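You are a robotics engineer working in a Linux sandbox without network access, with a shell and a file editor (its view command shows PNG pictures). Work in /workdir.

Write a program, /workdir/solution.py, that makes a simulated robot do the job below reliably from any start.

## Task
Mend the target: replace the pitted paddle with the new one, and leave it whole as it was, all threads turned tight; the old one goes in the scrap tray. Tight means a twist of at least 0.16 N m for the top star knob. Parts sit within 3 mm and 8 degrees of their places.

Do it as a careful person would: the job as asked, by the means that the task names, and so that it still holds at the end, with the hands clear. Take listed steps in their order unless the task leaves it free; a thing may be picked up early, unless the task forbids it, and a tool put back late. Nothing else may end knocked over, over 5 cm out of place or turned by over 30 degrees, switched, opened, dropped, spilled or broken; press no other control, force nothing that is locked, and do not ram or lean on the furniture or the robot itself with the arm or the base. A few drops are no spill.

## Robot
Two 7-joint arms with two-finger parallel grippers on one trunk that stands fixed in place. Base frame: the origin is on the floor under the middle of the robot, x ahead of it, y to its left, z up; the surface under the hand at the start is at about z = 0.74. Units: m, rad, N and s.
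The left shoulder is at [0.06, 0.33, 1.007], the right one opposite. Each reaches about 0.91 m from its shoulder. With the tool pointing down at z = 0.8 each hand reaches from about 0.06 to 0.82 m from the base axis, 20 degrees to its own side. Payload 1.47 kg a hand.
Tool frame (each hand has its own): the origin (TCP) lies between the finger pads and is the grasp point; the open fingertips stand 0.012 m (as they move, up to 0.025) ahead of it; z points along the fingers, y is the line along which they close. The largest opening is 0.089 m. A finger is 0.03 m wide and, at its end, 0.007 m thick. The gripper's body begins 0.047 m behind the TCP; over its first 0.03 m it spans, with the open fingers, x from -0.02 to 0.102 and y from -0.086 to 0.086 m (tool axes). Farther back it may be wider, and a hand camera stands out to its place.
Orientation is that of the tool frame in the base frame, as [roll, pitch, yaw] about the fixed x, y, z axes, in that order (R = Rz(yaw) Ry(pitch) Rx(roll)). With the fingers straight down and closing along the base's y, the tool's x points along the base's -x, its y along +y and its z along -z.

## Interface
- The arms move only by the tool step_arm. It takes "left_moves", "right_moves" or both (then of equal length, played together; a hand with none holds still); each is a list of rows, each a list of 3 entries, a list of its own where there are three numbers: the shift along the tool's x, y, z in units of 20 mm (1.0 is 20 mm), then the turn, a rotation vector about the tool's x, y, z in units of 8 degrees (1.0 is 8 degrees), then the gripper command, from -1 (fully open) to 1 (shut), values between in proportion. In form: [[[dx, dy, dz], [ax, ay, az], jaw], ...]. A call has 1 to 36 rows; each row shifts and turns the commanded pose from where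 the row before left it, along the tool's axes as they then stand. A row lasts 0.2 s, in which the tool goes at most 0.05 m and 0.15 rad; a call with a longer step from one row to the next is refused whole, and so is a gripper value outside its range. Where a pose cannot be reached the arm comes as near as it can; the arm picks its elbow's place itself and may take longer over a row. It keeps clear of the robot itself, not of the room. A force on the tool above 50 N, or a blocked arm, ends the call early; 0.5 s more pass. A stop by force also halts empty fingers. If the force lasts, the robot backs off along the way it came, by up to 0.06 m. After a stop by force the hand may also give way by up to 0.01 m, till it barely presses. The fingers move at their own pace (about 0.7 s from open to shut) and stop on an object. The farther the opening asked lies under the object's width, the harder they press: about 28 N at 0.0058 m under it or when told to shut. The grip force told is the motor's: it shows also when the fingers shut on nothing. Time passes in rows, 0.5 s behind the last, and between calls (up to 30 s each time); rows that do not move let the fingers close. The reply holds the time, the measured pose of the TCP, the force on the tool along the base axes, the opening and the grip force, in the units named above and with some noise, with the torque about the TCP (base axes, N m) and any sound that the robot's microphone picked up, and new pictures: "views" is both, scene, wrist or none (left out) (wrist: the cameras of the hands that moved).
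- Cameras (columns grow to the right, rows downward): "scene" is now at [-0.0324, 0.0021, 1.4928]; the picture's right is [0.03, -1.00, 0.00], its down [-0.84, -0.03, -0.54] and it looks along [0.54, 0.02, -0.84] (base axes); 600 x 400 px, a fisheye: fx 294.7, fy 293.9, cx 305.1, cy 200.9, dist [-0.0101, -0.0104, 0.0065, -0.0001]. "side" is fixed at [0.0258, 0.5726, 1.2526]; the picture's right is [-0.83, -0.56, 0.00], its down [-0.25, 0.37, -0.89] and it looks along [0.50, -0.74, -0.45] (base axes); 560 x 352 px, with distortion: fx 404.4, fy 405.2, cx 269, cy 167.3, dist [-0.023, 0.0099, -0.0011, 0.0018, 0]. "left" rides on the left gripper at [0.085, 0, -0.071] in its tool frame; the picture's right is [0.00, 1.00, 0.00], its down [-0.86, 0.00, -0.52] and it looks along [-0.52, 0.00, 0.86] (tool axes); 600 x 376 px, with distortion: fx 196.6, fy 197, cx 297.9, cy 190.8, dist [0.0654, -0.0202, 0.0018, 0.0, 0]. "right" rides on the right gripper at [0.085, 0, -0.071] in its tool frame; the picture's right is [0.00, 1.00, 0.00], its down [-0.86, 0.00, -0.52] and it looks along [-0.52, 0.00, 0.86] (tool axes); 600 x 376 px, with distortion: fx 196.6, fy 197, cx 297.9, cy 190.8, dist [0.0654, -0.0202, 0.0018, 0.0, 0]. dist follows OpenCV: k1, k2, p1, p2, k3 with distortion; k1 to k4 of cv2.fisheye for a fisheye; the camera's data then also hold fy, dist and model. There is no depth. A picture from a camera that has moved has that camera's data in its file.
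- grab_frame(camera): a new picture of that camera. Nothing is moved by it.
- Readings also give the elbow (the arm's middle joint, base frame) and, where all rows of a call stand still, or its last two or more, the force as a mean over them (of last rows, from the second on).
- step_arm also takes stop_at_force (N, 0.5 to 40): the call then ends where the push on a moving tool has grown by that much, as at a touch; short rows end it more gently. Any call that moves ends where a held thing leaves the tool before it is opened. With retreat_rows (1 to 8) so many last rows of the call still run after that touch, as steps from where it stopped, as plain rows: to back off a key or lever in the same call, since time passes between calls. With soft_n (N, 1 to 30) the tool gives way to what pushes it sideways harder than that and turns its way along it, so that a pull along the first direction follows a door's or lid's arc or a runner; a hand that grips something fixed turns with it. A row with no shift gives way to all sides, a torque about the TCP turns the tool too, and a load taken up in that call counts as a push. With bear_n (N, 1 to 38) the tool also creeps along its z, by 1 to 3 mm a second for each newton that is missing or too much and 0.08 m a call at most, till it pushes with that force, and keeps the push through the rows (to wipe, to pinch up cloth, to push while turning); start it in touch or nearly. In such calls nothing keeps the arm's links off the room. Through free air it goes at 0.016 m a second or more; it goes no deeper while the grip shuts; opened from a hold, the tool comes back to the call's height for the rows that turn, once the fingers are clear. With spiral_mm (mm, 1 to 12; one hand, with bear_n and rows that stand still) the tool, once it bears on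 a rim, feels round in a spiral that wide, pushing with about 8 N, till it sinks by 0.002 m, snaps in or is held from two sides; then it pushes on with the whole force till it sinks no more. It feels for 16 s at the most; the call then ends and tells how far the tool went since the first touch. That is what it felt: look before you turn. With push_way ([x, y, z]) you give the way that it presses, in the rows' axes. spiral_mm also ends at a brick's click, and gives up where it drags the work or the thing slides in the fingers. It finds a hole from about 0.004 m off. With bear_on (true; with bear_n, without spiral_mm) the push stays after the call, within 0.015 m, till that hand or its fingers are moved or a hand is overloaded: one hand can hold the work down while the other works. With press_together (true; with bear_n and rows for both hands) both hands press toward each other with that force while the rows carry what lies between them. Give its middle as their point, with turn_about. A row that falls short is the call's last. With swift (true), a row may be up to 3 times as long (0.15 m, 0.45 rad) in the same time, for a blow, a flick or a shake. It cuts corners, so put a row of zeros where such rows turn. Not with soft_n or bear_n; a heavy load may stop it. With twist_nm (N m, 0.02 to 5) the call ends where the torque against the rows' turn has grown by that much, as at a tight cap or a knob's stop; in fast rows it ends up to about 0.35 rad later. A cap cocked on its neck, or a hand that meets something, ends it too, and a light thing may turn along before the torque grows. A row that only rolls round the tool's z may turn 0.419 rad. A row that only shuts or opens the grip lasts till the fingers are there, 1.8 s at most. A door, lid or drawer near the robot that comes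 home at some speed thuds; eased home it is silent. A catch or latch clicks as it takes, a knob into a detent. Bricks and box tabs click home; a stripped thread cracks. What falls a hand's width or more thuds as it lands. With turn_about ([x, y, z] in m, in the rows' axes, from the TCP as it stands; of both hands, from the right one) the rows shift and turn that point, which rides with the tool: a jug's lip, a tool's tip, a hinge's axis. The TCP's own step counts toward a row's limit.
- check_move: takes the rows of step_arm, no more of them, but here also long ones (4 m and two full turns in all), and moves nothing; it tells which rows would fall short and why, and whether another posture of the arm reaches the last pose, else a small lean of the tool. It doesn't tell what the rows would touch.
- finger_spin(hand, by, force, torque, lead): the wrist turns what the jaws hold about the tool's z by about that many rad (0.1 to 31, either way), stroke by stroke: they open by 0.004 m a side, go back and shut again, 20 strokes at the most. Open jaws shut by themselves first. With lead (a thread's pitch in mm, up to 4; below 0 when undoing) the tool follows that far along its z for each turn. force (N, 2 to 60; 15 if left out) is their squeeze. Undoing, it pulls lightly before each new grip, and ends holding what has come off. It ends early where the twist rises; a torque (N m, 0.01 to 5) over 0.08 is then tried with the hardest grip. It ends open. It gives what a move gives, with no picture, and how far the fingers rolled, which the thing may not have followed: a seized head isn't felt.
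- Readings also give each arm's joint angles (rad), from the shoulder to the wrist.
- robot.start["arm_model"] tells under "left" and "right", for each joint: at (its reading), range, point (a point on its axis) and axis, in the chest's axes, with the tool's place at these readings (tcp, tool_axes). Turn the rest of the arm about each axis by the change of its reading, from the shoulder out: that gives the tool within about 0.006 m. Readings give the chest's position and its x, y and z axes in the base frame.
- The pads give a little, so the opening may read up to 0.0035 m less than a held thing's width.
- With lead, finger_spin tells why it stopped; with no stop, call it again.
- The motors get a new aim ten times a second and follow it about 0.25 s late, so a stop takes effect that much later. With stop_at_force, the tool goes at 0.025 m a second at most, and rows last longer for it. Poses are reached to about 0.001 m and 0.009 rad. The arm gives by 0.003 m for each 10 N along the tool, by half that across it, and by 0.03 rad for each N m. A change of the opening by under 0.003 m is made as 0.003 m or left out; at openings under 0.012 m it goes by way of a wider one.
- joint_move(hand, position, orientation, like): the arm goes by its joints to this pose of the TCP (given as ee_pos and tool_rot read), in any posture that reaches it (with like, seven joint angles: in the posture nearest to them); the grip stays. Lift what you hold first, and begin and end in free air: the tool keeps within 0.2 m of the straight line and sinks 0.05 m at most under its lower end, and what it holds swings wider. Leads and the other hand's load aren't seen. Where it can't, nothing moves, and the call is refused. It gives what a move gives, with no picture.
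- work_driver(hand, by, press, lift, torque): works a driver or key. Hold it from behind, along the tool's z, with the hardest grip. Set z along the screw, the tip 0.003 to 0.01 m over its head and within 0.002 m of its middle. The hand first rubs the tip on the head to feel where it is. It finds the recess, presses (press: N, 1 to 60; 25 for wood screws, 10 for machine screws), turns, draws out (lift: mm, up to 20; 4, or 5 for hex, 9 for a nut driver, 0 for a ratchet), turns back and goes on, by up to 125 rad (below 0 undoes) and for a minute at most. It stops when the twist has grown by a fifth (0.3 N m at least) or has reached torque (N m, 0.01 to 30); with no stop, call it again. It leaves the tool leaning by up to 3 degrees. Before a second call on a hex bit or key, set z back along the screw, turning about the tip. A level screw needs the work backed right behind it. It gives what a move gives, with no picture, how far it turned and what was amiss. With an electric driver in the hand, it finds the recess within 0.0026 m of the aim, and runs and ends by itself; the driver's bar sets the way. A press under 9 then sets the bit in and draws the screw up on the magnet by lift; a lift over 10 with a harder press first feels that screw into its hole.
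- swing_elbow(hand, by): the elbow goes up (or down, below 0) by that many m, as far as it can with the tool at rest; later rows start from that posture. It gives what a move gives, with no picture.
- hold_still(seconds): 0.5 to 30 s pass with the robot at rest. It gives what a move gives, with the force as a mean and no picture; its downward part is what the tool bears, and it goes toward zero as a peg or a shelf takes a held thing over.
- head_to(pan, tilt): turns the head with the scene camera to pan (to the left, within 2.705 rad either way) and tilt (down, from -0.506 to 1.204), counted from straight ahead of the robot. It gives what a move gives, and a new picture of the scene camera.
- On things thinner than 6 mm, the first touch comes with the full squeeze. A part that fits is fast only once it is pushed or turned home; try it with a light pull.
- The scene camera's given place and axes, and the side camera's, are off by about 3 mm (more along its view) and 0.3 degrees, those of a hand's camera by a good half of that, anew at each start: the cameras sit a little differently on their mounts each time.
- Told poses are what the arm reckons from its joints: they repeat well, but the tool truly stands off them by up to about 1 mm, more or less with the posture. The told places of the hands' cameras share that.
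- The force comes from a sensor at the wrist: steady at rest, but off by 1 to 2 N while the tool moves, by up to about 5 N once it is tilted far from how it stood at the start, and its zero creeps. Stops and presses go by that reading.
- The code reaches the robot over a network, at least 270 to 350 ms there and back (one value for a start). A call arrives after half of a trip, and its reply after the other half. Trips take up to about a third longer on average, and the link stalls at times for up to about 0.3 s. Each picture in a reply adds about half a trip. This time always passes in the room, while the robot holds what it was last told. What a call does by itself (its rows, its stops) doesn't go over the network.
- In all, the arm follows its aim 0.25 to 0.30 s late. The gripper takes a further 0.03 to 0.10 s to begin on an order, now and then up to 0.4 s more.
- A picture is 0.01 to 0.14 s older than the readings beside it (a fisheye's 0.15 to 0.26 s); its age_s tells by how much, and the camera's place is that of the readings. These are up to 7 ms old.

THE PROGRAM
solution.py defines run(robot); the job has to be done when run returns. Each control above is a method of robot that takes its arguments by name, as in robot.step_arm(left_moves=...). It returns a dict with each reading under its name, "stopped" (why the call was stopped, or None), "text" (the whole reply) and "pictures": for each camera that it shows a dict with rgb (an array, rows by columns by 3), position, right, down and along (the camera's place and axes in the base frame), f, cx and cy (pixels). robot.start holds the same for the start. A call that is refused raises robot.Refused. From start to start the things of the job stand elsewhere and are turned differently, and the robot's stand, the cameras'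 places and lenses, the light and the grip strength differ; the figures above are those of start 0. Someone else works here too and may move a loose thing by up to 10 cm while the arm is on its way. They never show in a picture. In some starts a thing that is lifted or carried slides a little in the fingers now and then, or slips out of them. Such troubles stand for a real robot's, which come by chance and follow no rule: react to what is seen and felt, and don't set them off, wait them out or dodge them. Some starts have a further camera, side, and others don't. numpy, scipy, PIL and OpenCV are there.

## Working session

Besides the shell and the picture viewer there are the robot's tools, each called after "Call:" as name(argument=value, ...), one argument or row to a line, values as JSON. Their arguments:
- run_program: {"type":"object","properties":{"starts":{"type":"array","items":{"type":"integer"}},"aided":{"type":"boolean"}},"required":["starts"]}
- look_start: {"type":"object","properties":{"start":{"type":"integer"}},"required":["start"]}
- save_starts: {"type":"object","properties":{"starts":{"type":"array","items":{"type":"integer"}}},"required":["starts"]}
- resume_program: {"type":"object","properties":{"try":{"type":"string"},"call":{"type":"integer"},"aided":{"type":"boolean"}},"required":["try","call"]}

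Start 0 reads:
time_s: 0.0
left_ee_pos: [0.3804, 0.0915, 1.1152]
left_tool_rot: [3.142, 0.002, 3.141]
left_contact_force: [0.0, 0.0, 0.0]
left_ft_torque: [0.0, 0.0, 0.0]
left_grip_width: 0.0888
left_gripper_force: 0.0
left_joint angles: [0.86, -0.26, -0.185, 1.881, -0.047, 1.515, -2.457]
left_elbow: [0.0499, 0.3562, 1.3031]
right_ee_pos: [0.3303, -0.2107, 1.1444]
right_tool_rot: [3.141, -0.002, -3.14]
right_contact_force: [0.0, 0.0, 0.0]
right_ft_torque: [0.0, 0.0, 0.0]
right_grip_width: 0.0888
right_gripper_force: 0.1
right_joint angles: [1.126, -0.661, -0.431, 2.035, -0.262, 1.719, -2.403]
right_elbow: [0.019, -0.468, 1.268]
chest position: [0.0, 0.0002, 1.0072]
chest axes: [[1.0, 0.0004, 0.0], [-0.0004, 1.0, 0.0], [0.0, 0.0, 1.0]]
head pan, tilt: [0.031, 1.0]
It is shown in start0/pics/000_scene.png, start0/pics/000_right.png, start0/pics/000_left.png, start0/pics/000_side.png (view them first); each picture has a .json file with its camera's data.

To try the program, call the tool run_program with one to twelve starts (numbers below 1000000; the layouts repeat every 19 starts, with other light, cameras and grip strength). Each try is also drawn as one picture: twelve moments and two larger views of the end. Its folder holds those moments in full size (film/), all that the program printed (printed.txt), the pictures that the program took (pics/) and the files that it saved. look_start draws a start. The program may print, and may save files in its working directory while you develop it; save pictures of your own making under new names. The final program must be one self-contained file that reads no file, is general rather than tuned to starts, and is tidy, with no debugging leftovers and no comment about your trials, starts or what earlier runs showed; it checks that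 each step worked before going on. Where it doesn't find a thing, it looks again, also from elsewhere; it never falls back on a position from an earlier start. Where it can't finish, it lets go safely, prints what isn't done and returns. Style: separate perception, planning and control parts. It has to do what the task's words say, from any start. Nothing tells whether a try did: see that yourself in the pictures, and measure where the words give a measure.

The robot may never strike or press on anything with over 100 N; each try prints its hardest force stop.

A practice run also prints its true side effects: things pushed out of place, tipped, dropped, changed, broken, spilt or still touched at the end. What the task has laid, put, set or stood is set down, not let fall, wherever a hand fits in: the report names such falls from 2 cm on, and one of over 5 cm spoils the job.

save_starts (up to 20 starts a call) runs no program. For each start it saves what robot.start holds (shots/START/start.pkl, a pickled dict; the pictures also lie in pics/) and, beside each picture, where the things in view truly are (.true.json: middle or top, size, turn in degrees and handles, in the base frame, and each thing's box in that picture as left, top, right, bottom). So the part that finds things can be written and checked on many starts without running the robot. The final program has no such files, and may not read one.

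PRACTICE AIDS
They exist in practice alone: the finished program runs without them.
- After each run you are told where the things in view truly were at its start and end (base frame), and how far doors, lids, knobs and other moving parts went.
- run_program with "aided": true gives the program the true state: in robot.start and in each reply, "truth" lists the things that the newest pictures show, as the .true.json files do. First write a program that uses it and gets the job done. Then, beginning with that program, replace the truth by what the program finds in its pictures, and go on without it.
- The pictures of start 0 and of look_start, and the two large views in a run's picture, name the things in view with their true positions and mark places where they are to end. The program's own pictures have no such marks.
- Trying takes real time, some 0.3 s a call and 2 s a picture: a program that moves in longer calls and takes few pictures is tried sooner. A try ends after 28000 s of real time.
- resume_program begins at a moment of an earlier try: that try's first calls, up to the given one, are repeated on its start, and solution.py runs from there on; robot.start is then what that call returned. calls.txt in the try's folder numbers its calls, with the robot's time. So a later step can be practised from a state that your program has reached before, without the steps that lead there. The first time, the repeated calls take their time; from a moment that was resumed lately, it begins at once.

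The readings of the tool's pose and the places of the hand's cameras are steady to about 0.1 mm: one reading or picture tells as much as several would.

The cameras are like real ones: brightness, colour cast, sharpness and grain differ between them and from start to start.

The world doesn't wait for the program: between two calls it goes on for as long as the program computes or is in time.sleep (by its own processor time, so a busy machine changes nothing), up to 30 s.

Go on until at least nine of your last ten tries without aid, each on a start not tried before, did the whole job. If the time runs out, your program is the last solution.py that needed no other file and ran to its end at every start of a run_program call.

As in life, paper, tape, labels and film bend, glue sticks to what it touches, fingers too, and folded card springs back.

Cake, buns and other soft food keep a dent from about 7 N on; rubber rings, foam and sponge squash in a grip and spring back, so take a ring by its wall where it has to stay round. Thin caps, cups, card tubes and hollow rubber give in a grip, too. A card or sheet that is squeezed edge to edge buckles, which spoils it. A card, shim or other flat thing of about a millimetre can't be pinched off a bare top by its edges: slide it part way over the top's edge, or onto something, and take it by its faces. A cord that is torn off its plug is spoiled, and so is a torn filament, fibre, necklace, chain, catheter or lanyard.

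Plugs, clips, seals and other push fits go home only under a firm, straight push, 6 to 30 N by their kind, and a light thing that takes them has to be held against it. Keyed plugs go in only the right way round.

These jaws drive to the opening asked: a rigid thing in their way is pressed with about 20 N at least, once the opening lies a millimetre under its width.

```bash
cd /workdir; ls -laR . | head -60; for f in start0/pics/*.json; do echo $f; cat $f; echo; done; nproc; free -g; python3 -V
```

```text
.:
total 16
drwxr-xr-x  4 agent agent 4096 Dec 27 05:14 .
drwxr-xr-x 22 root  root  4096 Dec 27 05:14 ..
drwxr-xr-x  2 agent agent 4096 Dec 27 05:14 pics
drwxr-xr-x  3 agent agent 4096 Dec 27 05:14 start0

./pics:
total 8
drwxr-xr-x 2 agent agent 4096 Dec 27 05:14 .
drwxr-xr-x 4 agent agent 4096 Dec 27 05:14 ..

./start0:
total 12
drwxr-xr-x 3 agent agent 4096 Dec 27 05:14 .
drwxr-xr-x 4 agent agent 4096 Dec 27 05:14 ..
drwxr-xr-x 2 agent agent 4096 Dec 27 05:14 pics

./start0/pics:
total 1240
drwxr-xr-x 2 agent agent   4096 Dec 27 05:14 .
drwxr-xr-x 3 agent agent   4096 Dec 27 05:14 ..
-rw-r--r-- 1 agent agent    272 Jan  1  1970 000_left.json
-rw-r--r-- 1 agent agent 341676 Jan  1  1970 000_left.png
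-rw-r--r-- 1 agent agent    271 Jan  1  1970 000_right.json
-rw-r--r-- 1 agent agent 257938 Jan  1  1970 000_right.png
-rw-r--r-- 1 agent agent    276 Jan  1  1970 000_scene.json
-rw-r--r-- 1 agent agent 322657 Jan  1  1970 000_scene.png
-rw-r--r-- 1 agent agent    275 Jan  1  1970 000_side.json
-rw-r--r-- 1 agent agent 318035 Jan  1  1970 000_side.png
start0/pics/000_left.json
{"position": [0.2956, 0.0921, 1.1856], "right": [-0.0004, 1.0, -0.0004], "down": [0.8553, 0.0005, 0.5181], "along": [0.5181, -0.0001, -0.8553], "f": 196.6, "cx": 297.9, "cy": 190.8, "fy": 197.0, "dist": [0.0654, -0.0202, 0.0018, 0.0, 0], "model": "radial", "age_s": 0.054}
start0/pics/000_right.json
{"position": [0.2458, -0.2097, 1.215], "right": [-0.0013, 1.0, -0.0005], "down": [0.8571, 0.0014, 0.5151], "along": [0.5151, 0.0003, -0.8571], "f": 196.6, "cx": 297.9, "cy": 190.8, "fy": 197.0, "dist": [0.0654, -0.0202, 0.0018, 0.0, 0], "model": "radial", "age_s": 0.042}
start0/pics/000_scene.json
{"position": [-0.0324, 0.0021, 1.4928], "right": [0.031, -0.9995, 0.0], "down": [-0.8407, -0.0261, -0.5408], "along": [0.5406, 0.0168, -0.8411], "f": 294.7, "cx": 305.1, "cy": 200.9, "fy": 293.9, "dist": [-0.0101, -0.0104, 0.0065, -0.0001], "model": "fisheye", "age_s": 0.223}
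start0/pics/000_side.json
{"position": [0.0258, 0.5726, 1.2526], "right": [-0.8258, -0.564, 0.0], "down": [-0.2516, 0.3685, -0.8949], "along": [0.5047, -0.739, -0.4462], "f": 404.4, "cx": 269.0, "cy": 167.3, "fy": 405.2, "dist": [-0.023, 0.0099, -0.0011, 0.0018, 0], "model": "radial", "age_s": 0.033}
2
               total        used        free      shared  buff/cache   available
Mem:               3           0           3           0           0           3
Swap:              0           0           0
Python 3.13.15
```

View /workdir/start0/pics/000_scene.png

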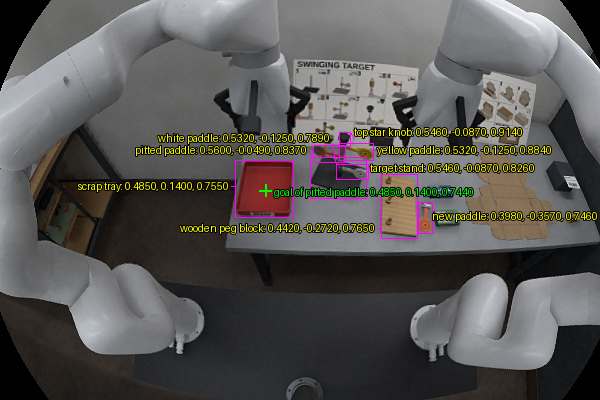

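View /workdir/start0/pics/000_right.png

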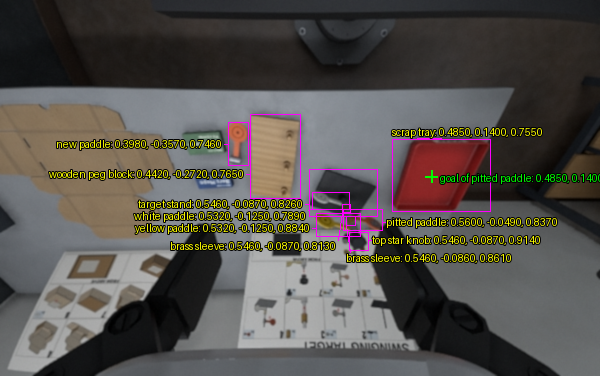

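View /workdir/start0/pics/000_left.png

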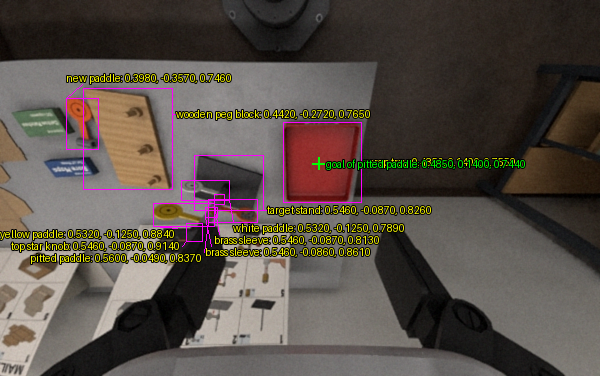

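View /workdir/start0/pics/000_side.png

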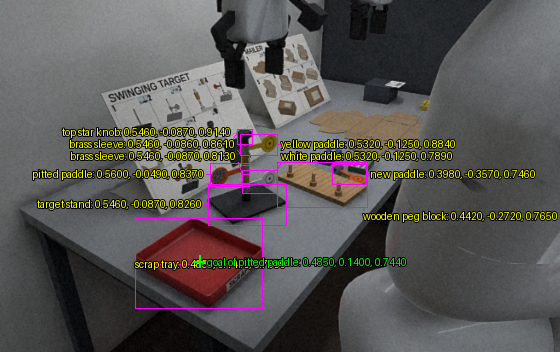

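Call:
save_starts(
  starts=[0,1,2,3,4,5,6,7,8,9,10,11,12,13,14,15,16,17,18],
)

```text
shots/0: start.pkl, pics/000_scene.true.json, pics/000_right.true.json, pics/000_left.true.json, pics/000_side.true.json
shots/1: start.pkl, pics/000_scene.true.json, pics/000_right.true.json, pics/000_left.true.json, pics/000_side.true.json
shots/2: start.pkl, pics/000_scene.true.json, pics/000_right.true.json, pics/000_left.true.json, pics/000_side.true.json
shots/3: start.pkl, pics/000_scene.true.json, pics/000_right.true.json, pics/000_left.true.json, pics/000_side.true.json
shots/4: start.pkl, pics/000_scene.true.json, pics/000_right.true.json, pics/000_left.true.json, pics/000_side.true.json
shots/5: start.pkl, pics/000_scene.true.json, pics/000_right.true.json, pics/000_left.true.json, pics/000_side.true.json
shots/6: start.pkl, pics/000_scene.true.json, pics/000_right.true.json, pics/000_left.true.json, pics/000_side.true.json
shots/7: start.pkl, pics/000_scene.true.json, pics/000_right.true.json, pics/000_left.true.json, pics/000_side.true.json
shots/8: start.pkl, pics/000_scene.true.json, pics/000_right.true.json, pics/000_left.true.json, pics/000_side.true.json
shots/9: start.pkl, pics/000_scene.true.json, pics/000_right.true.json, pics/000_left.true.json, pics/000_side.true.json
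shots/10: start.pkl, pics/000_scene.true.json, pics/000_right.true.json, pics/000_left.true.json, pics/000_side.true.json
shots/11: start.pkl, pics/000_scene.true.json, pics/000_right.true.json, pics/000_left.true.json, pics/000_side.true.json
shots/12: start.pkl, pics/000_scene.true.json, pics/000_right.true.json, pics/000_left.true.json, pics/000_side.true.json
shots/13: start.pkl, pics/000_scene.true.json, pics/000_right.true.json, pics/000_left.true.json, pics/000_side.true.json
shots/14: start.pkl, pics/000_scene.true.json, pics/000_right.true.json, pics/000_left.true.json, pics/000_side.true.json
shots/15: start.pkl, pics/000_scene.true.json, pics/000_right.true.json, pics/000_left.true.json, pics/000_side.true.json
shots/16: start.pkl, pics/000_scene.true.json, pics/000_right.true.json, pics/000_left.true.json, pics/000_side.true.json
shots/17: start.pkl, pics/000_scene.true.json, pics/000_right.true.json, pics/000_left.true.json, pics/000_side.true.json
shots/18: start.pkl, pics/000_scene.true.json, pics/000_right.true.json, pics/000_left.true.json, pics/000_side.true.json
```

```bash
cd /workdir; ls shots/0 shots/0/pics; cat shots/0/pics/000_scene.true.json; echo; cat shots/0/pics/000_right.true.json; python3 -c "
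import pickle
d=pickle.load(open('shots/0/start.pkl','rb'))
for k,v in d.items():
    if k=='pictures':
        for c,p in v.items(): print(c,{a:(b if a!='rgb' else b.shape) for a,b in p.items()})
    else: print(k,repr(v))
"; pip list 2>/dev/null
```

```text
shots/0:
pics
start.pkl

shots/0/pics:
000_left.json
000_left.png
000_left.true.json
000_right.json
000_right.png
000_right.true.json
000_scene.json
000_scene.png
000_scene.true.json
000_side.json
000_side.png
000_side.true.json
{"time_s": 0.0, "things": [{"name": "target stand", "centre": [0.546, -0.087, 0.826], "size": [0.15, 0.12, 0.172], "yaw": -110.0, "tilt": 0, "foot_top_z": [0.74, 0.912], "box": [310, 157, 366, 198]}, {"name": "white paddle", "centre": [0.532, -0.125, 0.789], "size": [0.1, 0.02, 0.045], "yaw": -110.0, "tilt": 0, "foot_top_z": [0.766, 0.812], "box": [336, 164, 368, 179]}, {"name": "brass sleeve", "centre": [0.546, -0.087, 0.813], "size": [0.018, 0.018, 0.022], "yaw": -110.0, "tilt": 0, "foot_top_z": [0.802, 0.824]}, {"name": "new paddle", "centre": [0.398, -0.357, 0.746], "size": [0.1, 0.02, 0.045], "yaw": 168.0, "tilt": 90, "foot_top_z": [0.731, 0.761], "box": [418, 202, 432, 233]}, {"name": "brass sleeve", "centre": [0.546, -0.086, 0.861], "size": [0.018, 0.018, 0.022], "yaw": -110.0, "tilt": 0, "foot_top_z": [0.85, 0.872]}, {"name": "yellow paddle", "centre": [0.532, -0.125, 0.884], "size": [0.1, 0.02, 0.045], "yaw": -110.0, "tilt": 3, "foot_top_z": [0.859, 0.908], "box": [339, 143, 373, 160]}, {"name": "top star knob", "centre": [0.546, -0.087, 0.914], "size": [0.034, 0.034, 0.028], "yaw": -110.0, "tilt": 0, "foot_top_z": [0.9, 0.928], "box": [339, 132, 350, 146]}, {"name": "pitted paddle", "centre": [0.56, -0.049, 0.837], "size": [0.1, 0.02, 0.045], "yaw": 70.0, "tilt": 1, "foot_top_z":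 [0.813, 0.86], "box": [313, 145, 345, 162]}, {"name": "scrap tray", "top": [0.485, 0.14, 0.744], "size": [0.154, 0.184], "yaw": -90.0}, {"name": "scrap tray", "centre": [0.485, 0.14, 0.755], "size": [0.16, 0.19, 0.03], "yaw": -90.0, "tilt": 0, "foot_top_z": [0.74, 0.77], "box": [235, 160, 293, 217]}, {"name": "wooden peg block", "centre": [0.442, -0.272, 0.765], "size": [0.11, 0.21, 0.05], "yaw": -97.0, "tilt": 0, "foot_top_z": [0.74, 0.79], "box": [381, 174, 417, 238]}]}
{"time_s": 0.0, "things": [{"name": "target stand", "centre": [0.546, -0.087, 0.826], "size": [0.15, 0.12, 0.172], "yaw": -110.0, "tilt": 0, "foot_top_z": [0.74, 0.912], "box": [309, 169, 377, 216]}, {"name": "white paddle", "centre": [0.532, -0.125, 0.789], "size": [0.1, 0.02, 0.045], "yaw": -110.0, "tilt": 0, "foot_top_z": [0.766, 0.812], "box": [312, 192, 349, 209]}, {"name": "brass sleeve", "centre": [0.546, -0.087, 0.813], "size": [0.018, 0.018, 0.022], "yaw": -110.0, "tilt": 0, "foot_top_z": [0.802, 0.824], "box": [342, 204, 350, 212]}, {"name": "new paddle", "centre": [0.398, -0.357, 0.746], "size": [0.1, 0.02, 0.045], "yaw": 168.0, "tilt": 90, "foot_top_z": [0.731, 0.761], "box": [228, 122, 248, 165]}, {"name": "brass sleeve", "centre": [0.546, -0.086, 0.861], "size": [0.018, 0.018, 0.022], "yaw": -110.0, "tilt": 0, "foot_top_z": [0.85, 0.872], "box": [346, 216, 355, 225]}, {"name": "yellow paddle", "centre": [0.532, -0.125, 0.884], "size": [0.1, 0.02, 0.045], "yaw": -110.0, "tilt": 3, "foot_top_z": [0.859, 0.908], "box": [316, 213, 360, 236]}, {"name": "top star knob", "centre": [0.546, -0.087, 0.914], "size": [0.034, 0.034, 0.028], "yaw": -110.0, "tilt": 0, "foot_top_z": [0.9, 0.928], "box": [349, 232, 368, 250]}, {"name": "pitted paddle", "centre": [0.56, -0.049, 0.837], "size": [0.1, 0.02,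 0.045], "yaw": 70.0, "tilt": 1, "foot_top_z": [0.813, 0.86], "box": [343, 209, 382, 230]}, {"name": "scrap tray", "top": [0.485, 0.14, 0.744], "size": [0.154, 0.184], "yaw": -90.0}, {"name": "scrap tray", "centre": [0.485, 0.14, 0.755], "size": [0.16, 0.19, 0.03], "yaw": -90.0, "tilt": 0, "foot_top_z": [0.74, 0.77], "box": [392, 139, 490, 211]}, {"name": "wooden peg block", "centre": [0.442, -0.272, 0.765], "size": [0.11, 0.21, 0.05], "yaw": -97.0, "tilt": 0, "foot_top_z": [0.74, 0.79], "box": [250, 114, 300, 198]}]}stopped None
text 'time_s: 0.0\nleft_ee_pos: [0.3804, 0.0915, 1.1152]\nleft_tool_rot: [3.142, 0.002, 3.141]\nleft_contact_force: [0.0, 0.0, 0.0]\nleft_ft_torque: [0.0, 0.0, 0.0]\nleft_grip_width: 0.0888\nleft_gripper_force: 0.0\nleft_joint angles: [0.86, -0.26, -0.185, 1.881, -0.047, 1.515, -2.457]\nleft_elbow: [0.0499, 0.3562, 1.3031]\nright_ee_pos: [0.3303, -0.2107, 1.1444]\nright_tool_rot: [3.141, -0.002, -3.14]\nright_contact_force: [0.0, 0.0, 0.0]\nright_ft_torque: [0.0, 0.0, 0.0]\nright_grip_width: 0.0888\nright_gripper_force: 0.1\nright_joint angles: [1.126, -0.661, -0.431, 2.035, -0.262, 1.719, -2.403]\nright_elbow: [0.019, -0.468, 1.268]\nchest position: [0.0, 0.0002, 1.0072]\nchest axes: [[1.0, 0.0004, 0.0], [-0.0004, 1.0, 0.0], [0.0, 0.0, 1.0]]\nhead pan, tilt: [0.031, 1.0]'
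time_s 0.0
left_ee_pos [0.3804, 0.0915, 1.1152]
left_tool_rot [3.142, 0.002, 3.141]
left_contact_force [0.0, 0.0, 0.0]
left_ft_torque [0.0, 0.0, 0.0]
left_grip_width 0.0888
left_gripper_force 0.0
left_joint angles [0.86, -0.26, -0.185, 1.881, -0.047, 1.515, -2.457]
left_elbow [0.0499, 0.3562, 1.3031]
right_ee_pos [0.3303, -0.2107, 1.1444]
right_tool_rot [3.141, -0.002, -3.14]
right_contact_force [0.0, 0.0, 0.0]
right_ft_torque [0.0, 0.0, 0.0]
right_grip_width 0.0888
right_gripper_force 0.1
right_joint angles [1.126, -0.661, -0.431, 2.035, -0.262, 1.719, -2.403]
right_elbow [0.019, -0.468, 1.268]
chest position [0.0, 0.0002, 1.0072]
chest axes [[1.0, 0.0004, 0.0], [-0.0004, 1.0, 0.0], [0.0, 0.0, 1.0]]
head pan, tilt [0.031, 1.0]
scene {'position': array([-0.0324,  0.0021,  1.4928]), 'right': array([ 0.031 , -0.9995,  0.    ]), 'down': array([-0.8407, -0.0261, -0.5408]), 'along': array([ 0.5406,  0.0168, -0.8411]), 'f': 294.7, 'cx': 305.1, 'cy': 200.9, 'fy': 293.9, 'dist': array([-0.0101, -0.0104,  0.0065, -0.0001]), 'model': 'fisheye', 'age_s': 0.223, 'rgb': (400, 600, 3)}
right {'position': array([ 0.2458, -0.2097,  1.215 ]), 'right': array([-1.3e-03,  1.0e+00, -5.0e-04]), 'down': array([0.8571, 0.0014, 0.5151]), 'along': array([ 5.151e-01,  3.000e-04, -8.571e-01]), 'f': 196.6, 'cx': 297.9, 'cy': 190.8, 'fy': 197.0, 'dist': array([ 0.0654, -0.0202,  0.0018,  0.    ,  0.    ]), 'model': 'radial', 'age_s': 0.042, 'rgb': (376, 600, 3)}
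left {'position': array([0.2956, 0.0921, 1.1856]), 'right': array([-4.e-04,  1.e+00, -4.e-04]), 'down': array([8.553e-01, 5.000e-04, 5.181e-01]), 'along': array([ 5.181e-01, -1.000e-04, -8.553e-01]), 'f': 196.6, 'cx': 297.9, 'cy': 190.8, 'fy': 197.0, 'dist': array([ 0.0654, -0.0202,  0.0018,  0.    ,  0.    ]), 'model': 'radial', 'age_s': 0.054, 'rgb': (376, 600, 3)}
side {'position': array([0.0258, 0.5726, 1.2526]), 'right': array([-0.8258, -0.564 ,  0.    ]), 'down': array([-0.2516,  0.3685, -0.8949]), 'along': array([ 0.5047, -0.739 , -0.4462]), 'f': 404.4, 'cx': 269.0, 'cy': 167.3, 'fy': 405.2, 'dist': array([-0.023 ,  0.0099, -0.0011,  0.0018,  0.    ]), 'model': 'radial', 'age_s': 0.033, 'rgb': (352, 560, 3)}
arm_model {'left': {'at': [0.8601, -0.26093, -0.18431, 1.88234, -0.04782, 1.51407, -2.45742], 'range': [[-3.05433, 3.05433], [-2.02458, 2.05949], [-3.05433, 3.05433], [-0.05236, 3.15905], [-3.05433, 3.05433], [-1.65806, 3.10669], [-3.05433, 3.05433]], 'point': [[0.06, 0.33, 0.0], [0.06, 0.33, 0.0], [0.0107, 0.3873, 0.2831], [0.0505, 0.3558, 0.2964], [0.3211, 0.1397, 0.3549], [0.3211, 0.1397, 0.3549], [0.3801, 0.0916, 0.2581]], 'axis': [[0.0, 0.0, -1.0], [0.7579, 0.6524, 0.0], [0.1683, -0.1955, -0.9662], [0.6295, 0.7756, -0.0473], [-0.7736, 0.6313, 0.0548], [0.6322, 0.7748, 0.0005], [-0.0017, 0.0008, 1.0]], 'slides': [False, False, False, False, False, False, False], 'tcp': [0.3804, 0.0915, 0.1083], 'tool_axes': [[-1.0, 0.0002, -0.0017], [0.0002, 1.0, -0.0008], [0.0017, -0.0008, -1.0]]}, 'right': {'at': [1.12644, -0.66131, -0.43127, 2.03488, -0.26162, 1.71845, -2.40314], 'range': [[-3.05433, 3.05433], [-2.02458, 2.05949], [-3.05433, 3.05433], [-0.05236, 3.15905], [-3.05433, 3.05433], [-1.65806, 3.10669], [-3.05433, 3.05433]], 'point': [[0.06, -0.33, 0.0], [0.06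, -0.33, 0.0], [-0.0173, -0.4925, 0.2312], [0.0187, -0.4679, 0.2605], [0.2746, -0.2619, 0.3844], [0.2746, -0.2619, 0.3844], [0.3306, -0.2107, 0.2873]], 'axis': [[0.0, 0.0, 1.0], [-0.9029, 0.4299, 0.0], [-0.264, -0.5545, 0.7892], [-0.6784, 0.6884, 0.2567], [0.7313, 0.6663, 0.1456], [-0.6736, 0.7391, 0.0009], [-0.0017, -0.0004, -1.0]], 'slides': [False, False, False, False, False, False, False], 'tcp': [0.3304, -0.2108, 0.1375], 'tool_axes': [[-1.0, -0.0006, 0.0018], [-0.0006, 1.0, -0.0004], [-0.0017, -0.0004, -1.0]]}}
```

```bash
cd /workdir; cat > dump.py <<'E'
import json,pickle,glob,sys
for s in sorted(int(p.split('/')[1]) for p in glob.glob('shots/*')):
    d=pickle.load(open(f'shots/{s}/start.pkl','rb'))
    th={}
    for f in glob.glob(f'shots/{s}/pics/*.true.json'):
        for t in json.load(open(f))['things']:
            if 'centre' in t: th[(t['name'],tuple(t['centre']))]=t
    print('==',s,list(d['pictures']),d['left_ee_pos'],d['right_ee_pos'],d['head pan, tilt'],d['chest position'])
    for k,t in sorted(th.items(),key=lambda k:(k[0][0])):
        print('   ',t['name'],t['centre'],t['size'],t['yaw'],t['tilt'],t['foot_top_z'])
E
python3 dump.py
```

```text
== 0 ['scene', 'right', 'left', 'side'] [0.3804, 0.0915, 1.1152] [0.3303, -0.2107, 1.1444] [0.031, 1.0] [0.0, 0.0002, 1.0072]
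    brass sleeve [0.546, -0.087, 0.813] [0.018, 0.018, 0.022] -110.0 0 [0.802, 0.824]
    brass sleeve [0.546, -0.086, 0.861] [0.018, 0.018, 0.022] -110.0 0 [0.85, 0.872]
    new paddle [0.398, -0.357, 0.746] [0.1, 0.02, 0.045] 168.0 90 [0.731, 0.761]
    pitted paddle [0.56, -0.049, 0.837] [0.1, 0.02, 0.045] 70.0 1 [0.813, 0.86]
    scrap tray [0.485, 0.14, 0.755] [0.16, 0.19, 0.03] -90.0 0 [0.74, 0.77]
    target stand [0.546, -0.087, 0.826] [0.15, 0.12, 0.172] -110.0 0 [0.74, 0.912]
    top star knob [0.546, -0.087, 0.914] [0.034, 0.034, 0.028] -110.0 0 [0.9, 0.928]
    white paddle [0.532, -0.125, 0.789] [0.1, 0.02, 0.045] -110.0 0 [0.766, 0.812]
    wooden peg block [0.442, -0.272, 0.765] [0.11, 0.21, 0.05] -97.0 0 [0.74, 0.79]
    yellow paddle [0.532, -0.125, 0.884] [0.1, 0.02, 0.045] -110.0 3 [0.859, 0.908]
== 1 ['scene', 'right', 'left', 'side'] [0.3599, 0.1545, 1.1489] [0.3418, -0.1903, 1.1077] [-0.211, 1.047] [-0.0001, 0.0, 1.007]
    brass sleeve [0.392, -0.056, 0.813] [0.018, 0.018, 0.022] -19.0 0 [0.802, 0.824]
    brass sleeve [0.392, -0.056, 0.861] [0.018, 0.018, 0.022] -19.0 0 [0.85, 0.872]
    mop box [0.395, -0.38, 0.748] [0.09, 0.04, 0.017] -86.0 0 [0.74, 0.757]
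    new paddle [0.284, -0.213, 0.756] [0.1, 0.02, 0.045] -28.0 93 [0.738, 0.774]
    patch pack [0.295, -0.38, 0.749] [0.085, 0.05, 0.018] -86.0 0 [0.74, 0.758]
    pitted paddle [0.354, -0.043, 0.837] [0.1, 0.02, 0.045] 161.0 1 [0.813, 0.86]
    scrap tray [0.385, 0.19, 0.755] [0.16, 0.19, 0.03] -90.0 0 [0.74, 0.77]
    target stand [0.392, -0.056, 0.826] [0.15, 0.12, 0.172] -19.0 0 [0.74, 0.912]
    top star knob [0.392, -0.056, 0.914] [0.034, 0.034, 0.028] -19.0 0 [0.9, 0.928]
    white paddle [0.43, -0.069, 0.789] [0.1, 0.02, 0.045] -19.0 0 [0.766, 0.812]
    wooden peg block [0.383, -0.225, 0.765] [0.11, 0.21, 0.05] -94.0 0 [0.74, 0.79]
    yellow paddle [0.43, -0.069, 0.884] [0.1, 0.02, 0.045] -19.0 3 [0.859, 0.908]
== 2 ['scene', 'right', 'left', 'side'] [0.3667, 0.137, 1.1459] [0.341, -0.1918, 1.1767] [0.124, 1.059] [0.0, -0.0001, 1.0068]
    brass sleeve [0.454, -0.076, 0.813] [0.018, 0.018, 0.022] -98.0 0 [0.802, 0.824]
    brass sleeve [0.454, -0.075, 0.861] [0.018, 0.018, 0.022] -98.0 0 [0.85, 0.872]
    new paddle [0.278, -0.196, 0.759] [0.1, 0.02, 0.045] -65.0 7 [0.731, 0.787]
    pitted paddle [0.46, -0.035, 0.837] [0.1, 0.02, 0.045] 82.0 1 [0.813, 0.86]
    scrap tray [0.435, 0.14, 0.755] [0.16, 0.19, 0.03] -90.0 0 [0.74, 0.77]
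    target stand [0.454, -0.076, 0.826] [0.15, 0.12, 0.172] -98.0 0 [0.74, 0.912]
    top star knob [0.454, -0.076, 0.914] [0.034, 0.034, 0.028] -98.0 0 [0.9, 0.928]
    white paddle [0.449, -0.115, 0.789] [0.1, 0.02, 0.045] -98.0 0 [0.766, 0.812]
    wooden peg block [0.402, -0.288, 0.765] [0.11, 0.21, 0.05] -80.0 0 [0.74, 0.79]
    yellow paddle [0.449, -0.115, 0.884] [0.1, 0.02, 0.045] -98.0 3 [0.859, 0.908]
== 3 ['scene', 'right', 'left', 'side'] [0.3684, 0.1312, 1.102] [0.3486, -0.1779, 1.173] [0.124, 1.016] [-0.0001, -0.0, 1.007]
    brass sleeve [0.478, -0.062, 0.813] [0.018, 0.018, 0.022] -51.0 0 [0.802, 0.824]
    brass sleeve [0.478, -0.062, 0.861] [0.018, 0.018, 0.022] -51.0 0 [0.85, 0.872]
    new paddle [0.257, -0.282, 0.773] [0.1, 0.02, 0.045] -141.0 7 [0.745, 0.801]
    pitted paddle [0.453, -0.03, 0.836] [0.1, 0.02, 0.045] 129.0 1 [0.813, 0.86]
    scrap tray [0.385, 0.14, 0.755] [0.16, 0.19, 0.03] -90.0 0 [0.74, 0.77]
    target stand [0.478, -0.062, 0.826] [0.15, 0.12, 0.172] -51.0 0 [0.74, 0.912]
    top star knob [0.478, -0.062, 0.914] [0.034, 0.034, 0.028] -51.0 0 [0.9, 0.928]
    white paddle [0.503, -0.094, 0.789] [0.1, 0.02, 0.045] -51.0 0 [0.766, 0.811]
    wooden peg block [0.34, -0.273, 0.765] [0.11, 0.21, 0.05] -101.0 0 [0.74, 0.79]
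    yellow paddle [0.503, -0.094, 0.884] [0.1, 0.02, 0.045] -51.0 3 [0.859, 0.908]
== 4 ['scene', 'right', 'left', 'side'] [0.3909, 0.0243, 1.1823] [0.342, -0.3119, 1.1161] [0.094, 0.754] [-0.0001, 0.0001, 1.0069]
    brass sleeve [0.395, -0.177, 0.813] [0.018, 0.018, 0.022] -94.0 0 [0.802, 0.824]
    brass sleeve [0.395, -0.176, 0.861] [0.018, 0.018, 0.022] -94.0 0 [0.85, 0.872]
    mop box [0.445, -0.53, 0.748] [0.09, 0.04, 0.017] -86.0 0 [0.74, 0.757]
    new paddle [0.576, -0.223, 0.759] [0.1, 0.02, 0.045] -43.0 7 [0.731, 0.787]
    patch pack [0.345, -0.53, 0.749] [0.085, 0.05, 0.018] -86.0 0 [0.74, 0.758]
    pitted paddle [0.398, -0.136, 0.837] [0.1, 0.02, 0.045] 86.0 1 [0.813, 0.86]
    scrap tray [0.435, 0.04, 0.755] [0.16, 0.19, 0.03] -90.0 0 [0.74, 0.77]
    target stand [0.395, -0.177, 0.826] [0.15, 0.12, 0.172] -94.0 0 [0.74, 0.912]
    top star knob [0.395, -0.177, 0.914] [0.034, 0.034, 0.028] -94.0 0 [0.9, 0.928]
    white paddle [0.392, -0.217, 0.789] [0.1, 0.02, 0.045] -94.0 0 [0.766, 0.812]
    wooden peg block [0.44, -0.37, 0.765] [0.11, 0.21, 0.05] -90.0 0 [0.74, 0.79]
    yellow paddle [0.392, -0.217, 0.884] [0.1, 0.02, 0.045] -94.0 3 [0.859, 0.908]
== 5 ['scene', 'right', 'left', 'side'] [0.3622, 0.1483, 1.0838] [0.3351, -0.2024, 1.1835] [-0.079, 0.887] [0.0001, 0.0, 1.0071]
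    brass sleeve [0.621, -0.07, 0.813] [0.018, 0.018, 0.022] -98.0 0 [0.802, 0.824]
    brass sleeve [0.621, -0.069, 0.861] [0.018, 0.018, 0.022] -98.0 0 [0.85, 0.872]
    new paddle [0.453, -0.145, 0.759] [0.1, 0.02, 0.045] 136.0 7 [0.731, 0.787]
    pitted paddle [0.626, -0.029, 0.836] [0.1, 0.02, 0.045] 82.0 1 [0.813, 0.86]
    scrap tray [0.485, 0.14, 0.755] [0.16, 0.19, 0.03] -90.0 0 [0.74, 0.77]
    target stand [0.621, -0.07, 0.826] [0.15, 0.12, 0.172] -98.0 0 [0.74, 0.912]
    top star knob [0.621, -0.07, 0.914] [0.034, 0.034, 0.028] -98.0 0 [0.9, 0.928]
    white paddle [0.615, -0.11, 0.789] [0.1, 0.02, 0.045] -98.0 0 [0.766, 0.811]
    yellow paddle [0.615, -0.11, 0.884] [0.1, 0.02, 0.045] -98.0 3 [0.859, 0.908]
== 6 ['scene', 'right', 'left', 'side'] [0.3195, 0.0282, 1.1697] [0.3569, -0.2942, 1.1261] [-0.281, 0.946] [-0.0001, -0.0, 1.0071]
    brass sleeve [0.474, -0.197, 0.813] [0.018, 0.018, 0.022] -100.0 0 [0.802, 0.824]
    brass sleeve [0.474, -0.197, 0.861] [0.018, 0.018, 0.022] -100.0 0 [0.85, 0.872]
    new paddle [0.437, -0.456, 0.746] [0.1, 0.02, 0.045] -12.0 90 [0.731, 0.761]
    patch pack [0.345, -0.53, 0.749] [0.085, 0.05, 0.018] -86.0 0 [0.74, 0.758]
    pitted paddle [0.482, -0.157, 0.837] [0.1, 0.02, 0.045] 80.0 1 [0.813, 0.86]
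    scrap tray [0.435, 0.04, 0.755] [0.16, 0.19, 0.03] -90.0 0 [0.74, 0.77]
    target stand [0.474, -0.197, 0.826] [0.15, 0.12, 0.172] -100.0 0 [0.74, 0.912]
    top star knob [0.474, -0.197, 0.914] [0.034, 0.034, 0.028] -100.0 0 [0.9, 0.928]
    white paddle [0.467, -0.237, 0.789] [0.1, 0.02, 0.045] -100.0 0 [0.766, 0.812]
    wooden peg block [0.504, -0.391, 0.765] [0.11, 0.21, 0.05] -101.0 0 [0.74, 0.79]
    yellow paddle [0.467, -0.237, 0.884] [0.1, 0.02, 0.045] -100.0 3 [0.859, 0.908]
== 7 ['scene', 'right', 'left', 'side'] [0.3803, 0.0939, 1.1678] [0.3425, -0.1899, 1.1489] [0.024, 0.967] [0.0001, -0.0002, 1.0067]
    brass sleeve [0.372, -0.078, 0.813] [0.018, 0.018, 0.022] -105.0 0 [0.802, 0.824]
    brass sleeve [0.373, -0.078, 0.861] [0.018, 0.018, 0.022] -105.0 0 [0.85, 0.872]
    new paddle [0.262, -0.24, 0.759] [0.1, 0.02, 0.045] -100.0 7 [0.731, 0.787]
    pitted paddle [0.383, -0.039, 0.836] [0.1, 0.02, 0.045] 75.0 1 [0.813, 0.86]
    scrap tray [0.385, 0.14, 0.755] [0.16, 0.19, 0.03] -90.0 0 [0.74, 0.77]
    target stand [0.372, -0.078, 0.826] [0.15, 0.12, 0.172] -105.0 0 [0.74, 0.912]
    top star knob [0.372, -0.078, 0.914] [0.034, 0.034, 0.028] -105.0 0 [0.9, 0.928]
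    white paddle [0.362, -0.117, 0.789] [0.1, 0.02, 0.045] -105.0 0 [0.766, 0.811]
    wooden peg block [0.39, -0.27, 0.765] [0.11, 0.21, 0.05] -90.0 0 [0.74, 0.79]
    yellow paddle [0.362, -0.117, 0.884] [0.1, 0.02, 0.045] -105.0 3 [0.859, 0.908]
== 8 ['scene', 'right', 'left', 'side'] [0.3834, 0.0806, 1.1738] [0.327, -0.2156, 1.1571] [-0.154, 0.906] [0.0, -0.0, 1.0071]
    brass sleeve [0.478, -0.116, 0.813] [0.018, 0.018, 0.022] -94.0 0 [0.802, 0.824]
    brass sleeve [0.478, -0.116, 0.861] [0.018, 0.018, 0.022] -94.0 0 [0.85, 0.872]
    new paddle [0.61, -0.265, 0.759] [0.1, 0.02, 0.045] -34.0 7 [0.731, 0.787]
    pitted paddle [0.481, -0.076, 0.837] [0.1, 0.02, 0.045] 86.0 1 [0.813, 0.86]
    target stand [0.478, -0.116, 0.826] [0.15, 0.12, 0.172] -94.0 0 [0.74, 0.912]
    top star knob [0.478, -0.116, 0.914] [0.034, 0.034, 0.028] -94.0 0 [0.9, 0.928]
    white paddle [0.475, -0.157, 0.789] [0.1, 0.02, 0.045] -94.0 0 [0.766, 0.812]
    yellow paddle [0.475, -0.157, 0.884] [0.1, 0.02, 0.045] -94.0 3 [0.859, 0.908]
== 9 ['scene', 'right', 'left', 'side'] [0.3654, 0.1406, 1.1615] [0.4022, -0.2285, 1.0795] [0.257, 0.93] [-0.0, 0.0, 1.0072]
    brass sleeve [0.488, -0.082, 0.813] [0.018, 0.018, 0.022] -72.0 0 [0.802, 0.824]
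    brass sleeve [0.488, -0.081, 0.861] [0.018, 0.018, 0.022] -72.0 0 [0.85, 0.872]
    mop box [0.445, -0.43, 0.748] [0.09, 0.04, 0.017] -86.0 0 [0.74, 0.757]
    new paddle [0.443, -0.276, 0.773] [0.1, 0.02, 0.045] 179.0 7 [0.745, 0.801]
    patch pack [0.345, -0.43, 0.749] [0.085, 0.05, 0.018] -86.0 0 [0.74, 0.758]
    pitted paddle [0.476, -0.043, 0.836] [0.1, 0.02, 0.045] 108.0 1 [0.813, 0.86]
    scrap tray [0.435, 0.14, 0.755] [0.16, 0.19, 0.03] -90.0 0 [0.74, 0.77]
    target stand [0.488, -0.082, 0.826] [0.15, 0.12, 0.172] -72.0 0 [0.74, 0.912]
    top star knob [0.488, -0.082, 0.914] [0.034, 0.034, 0.028] -72.0 0 [0.9, 0.928]
    white paddle [0.501, -0.12, 0.789] [0.1, 0.02, 0.045] -72.0 0 [0.766, 0.811]
    wooden peg block [0.42, -0.284, 0.765] [0.11, 0.21, 0.05] -106.0 0 [0.74, 0.79]
    yellow paddle [0.501, -0.12, 0.884] [0.1, 0.02, 0.045] -72.0 3 [0.859, 0.908]
== 10 ['scene', 'right', 'left', 'side'] [0.3708, 0.1257, 1.1605] [0.3685, -0.132, 1.0962] [-0.051, 0.848] [-0.0001, -0.0, 1.0071]
    brass sleeve [0.628, -0.038, 0.813] [0.018, 0.018, 0.022] -87.0 0 [0.802, 0.824]
    brass sleeve [0.628, -0.037, 0.861] [0.018, 0.018, 0.022] -87.0 0 [0.85, 0.872]
    new paddle [0.487, -0.199, 0.765] [0.1, 0.02, 0.045] 147.0 4 [0.738, 0.791]
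    patch pack [0.445, -0.38, 0.749] [0.085, 0.05, 0.018] -86.0 0 [0.74, 0.758]
    pitted paddle [0.626, 0.003, 0.837] [0.1, 0.02, 0.045] 93.0 1 [0.813, 0.86]
    target stand [0.628, -0.038, 0.826] [0.15, 0.12, 0.172] -87.0 0 [0.74, 0.912]
    top star knob [0.628, -0.038, 0.914] [0.034, 0.034, 0.028] -87.0 0 [0.9, 0.928]
    white paddle [0.63, -0.078, 0.789] [0.1, 0.02, 0.045] -87.0 0 [0.766, 0.812]
    wooden peg block [0.558, -0.235, 0.765] [0.11, 0.21, 0.05] -75.0 0 [0.74, 0.79]
    yellow paddle [0.63, -0.078, 0.884] [0.1, 0.02, 0.045] -87.0 3 [0.859, 0.908]
== 11 ['scene', 'right', 'left', 'side'] [0.3679, 0.1354, 1.0813] [0.4258, -0.1808, 1.083] [-0.239, 1.009] [0.0, 0.0001, 1.0069]
    brass sleeve [0.622, -0.082, 0.813] [0.018, 0.018, 0.022] -98.0 0 [0.802, 0.824]
    brass sleeve [0.622, -0.082, 0.861] [0.018, 0.018, 0.022] -98.0 0 [0.85, 0.872]
    mop box [0.545, -0.43, 0.748] [0.09, 0.04, 0.017] -86.0 0 [0.74, 0.757]
    new paddle [0.478, -0.295, 0.765] [0.1, 0.02, 0.045] -166.0 4 [0.738, 0.791]
    patch pack [0.445, -0.43, 0.749] [0.085, 0.05, 0.018] -86.0 0 [0.74, 0.758]
    pitted paddle [0.627, -0.042, 0.836] [0.1, 0.02, 0.045] 82.0 1 [0.813, 0.86]
    scrap tray [0.535, 0.14, 0.755] [0.16, 0.19, 0.03] -90.0 0 [0.74, 0.77]
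    target stand [0.622, -0.082, 0.826] [0.15, 0.12, 0.172] -98.0 0 [0.74, 0.912]
    top star knob [0.622, -0.082, 0.914] [0.034, 0.034, 0.028] -98.0 0 [0.9, 0.928]
    white paddle [0.616, -0.122, 0.789] [0.1, 0.02, 0.045] -98.0 0 [0.766, 0.811]
    wooden peg block [0.615, -0.288, 0.765] [0.11, 0.21, 0.05] -103.0 0 [0.74, 0.79]
    yellow paddle [0.616, -0.122, 0.884] [0.1, 0.02, 0.045] -98.0 3 [0.859, 0.908]
== 12 ['scene', 'right', 'left', 'side'] [0.3851, 0.0722, 1.1522] [0.3836, -0.2585, 1.1137] [0.003, 0.941] [-0.0002, -0.0001, 1.007]
    brass sleeve [0.532, -0.103, 0.813] [0.018, 0.018, 0.022] -55.0 0 [0.802, 0.824]
    brass sleeve [0.532, -0.102, 0.861] [0.018, 0.018, 0.022] -55.0 0 [0.85, 0.872]
    mop box [0.545, -0.43, 0.748] [0.09, 0.04, 0.017] -86.0 0 [0.74, 0.757]
    new paddle [0.453, -0.315, 0.773] [0.1, 0.02, 0.045] -105.0 7 [0.745, 0.801]
    patch pack [0.445, -0.43, 0.749] [0.085, 0.05, 0.018] -86.0 0 [0.74, 0.758]
    pitted paddle [0.509, -0.07, 0.836] [0.1, 0.02, 0.045] 125.0 1 [0.813, 0.86]
    scrap tray [0.535, 0.14, 0.755] [0.16, 0.19, 0.03] -90.0 0 [0.74, 0.77]
    target stand [0.532, -0.103, 0.826] [0.15, 0.12, 0.172] -55.0 0 [0.74, 0.912]
    top star knob [0.532, -0.103, 0.914] [0.034, 0.034, 0.028] -55.0 0 [0.9, 0.928]
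    white paddle [0.555, -0.136, 0.789] [0.1, 0.02, 0.045] -55.0 0 [0.766, 0.812]
    wooden peg block [0.51, -0.311, 0.765] [0.11, 0.21, 0.05] -90.0 0 [0.74, 0.79]
    yellow paddle [0.555, -0.136, 0.884] [0.1, 0.02, 0.045] -55.0 3 [0.859, 0.908]
== 13 ['scene', 'right', 'left', 'side'] [0.3746, 0.1145, 1.1832] [0.3352, -0.2017, 1.157] [0.398, 0.784] [-0.0, -0.0001, 1.0071]
    brass sleeve [0.467, -0.065, 0.813] [0.018, 0.018, 0.022] -131.0 0 [0.802, 0.824]
    brass sleeve [0.468, -0.064, 0.861] [0.018, 0.018, 0.022] -131.0 0 [0.85, 0.872]
    new paddle [0.656, -0.154, 0.759] [0.1, 0.02, 0.045] -52.0 7 [0.731, 0.787]
    pitted paddle [0.494, -0.034, 0.836] [0.1, 0.02, 0.045] 49.0 1 [0.813, 0.86]
    target stand [0.467, -0.065, 0.826] [0.15, 0.12, 0.172] -131.0 0 [0.74, 0.912]
    top star knob [0.467, -0.065, 0.914] [0.034, 0.034, 0.028] -131.0 0 [0.9, 0.928]
    white paddle [0.441, -0.095, 0.789] [0.1, 0.02, 0.045] -131.0 0 [0.766, 0.811]
    yellow paddle [0.441, -0.095, 0.884] [0.1, 0.02, 0.045] -131.0 3 [0.859, 0.908]
== 14 ['scene', 'right', 'left', 'side'] [0.32, -0.0162, 1.1865] [0.3711, -0.442, 1.1002] [-0.536, 0.754] [0.0001, -0.0, 1.0073]
    brass sleeve [0.475, -0.221, 0.813] [0.018, 0.018, 0.022] -96.0 0 [0.802, 0.824]
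    brass sleeve [0.475, -0.221, 0.861] [0.018, 0.018, 0.022] -96.0 0 [0.85, 0.872]Traceback (most recent call last):
  File "/workdir/dump.py", line 10, in <module>
    print('   ',t['name'],t['centre'],t['size'],t['yaw'],t['tilt'],t['foot_top_z'])
                                      ~^^^^^^^^
KeyError: 'size'
```

```bash
cd /workdir; python3 -c "
from PIL import Image
im=Image.open('shots/0/pics/000_side.png').crop((80,40,400,320)).resize((1280,1120),Image.LANCZOS); im.save('pics/a.png')
ims=[Image.open(f'shots/{i}/pics/000_scene.png') for i in range(1,7)]
W=Image.new('RGB',(1800,800))
for i,im in enumerate(ims): W.paste(im,((i%3)*600,(i//3)*400))
W.save('pics/b.png')
"
```

```text
(no output)
```

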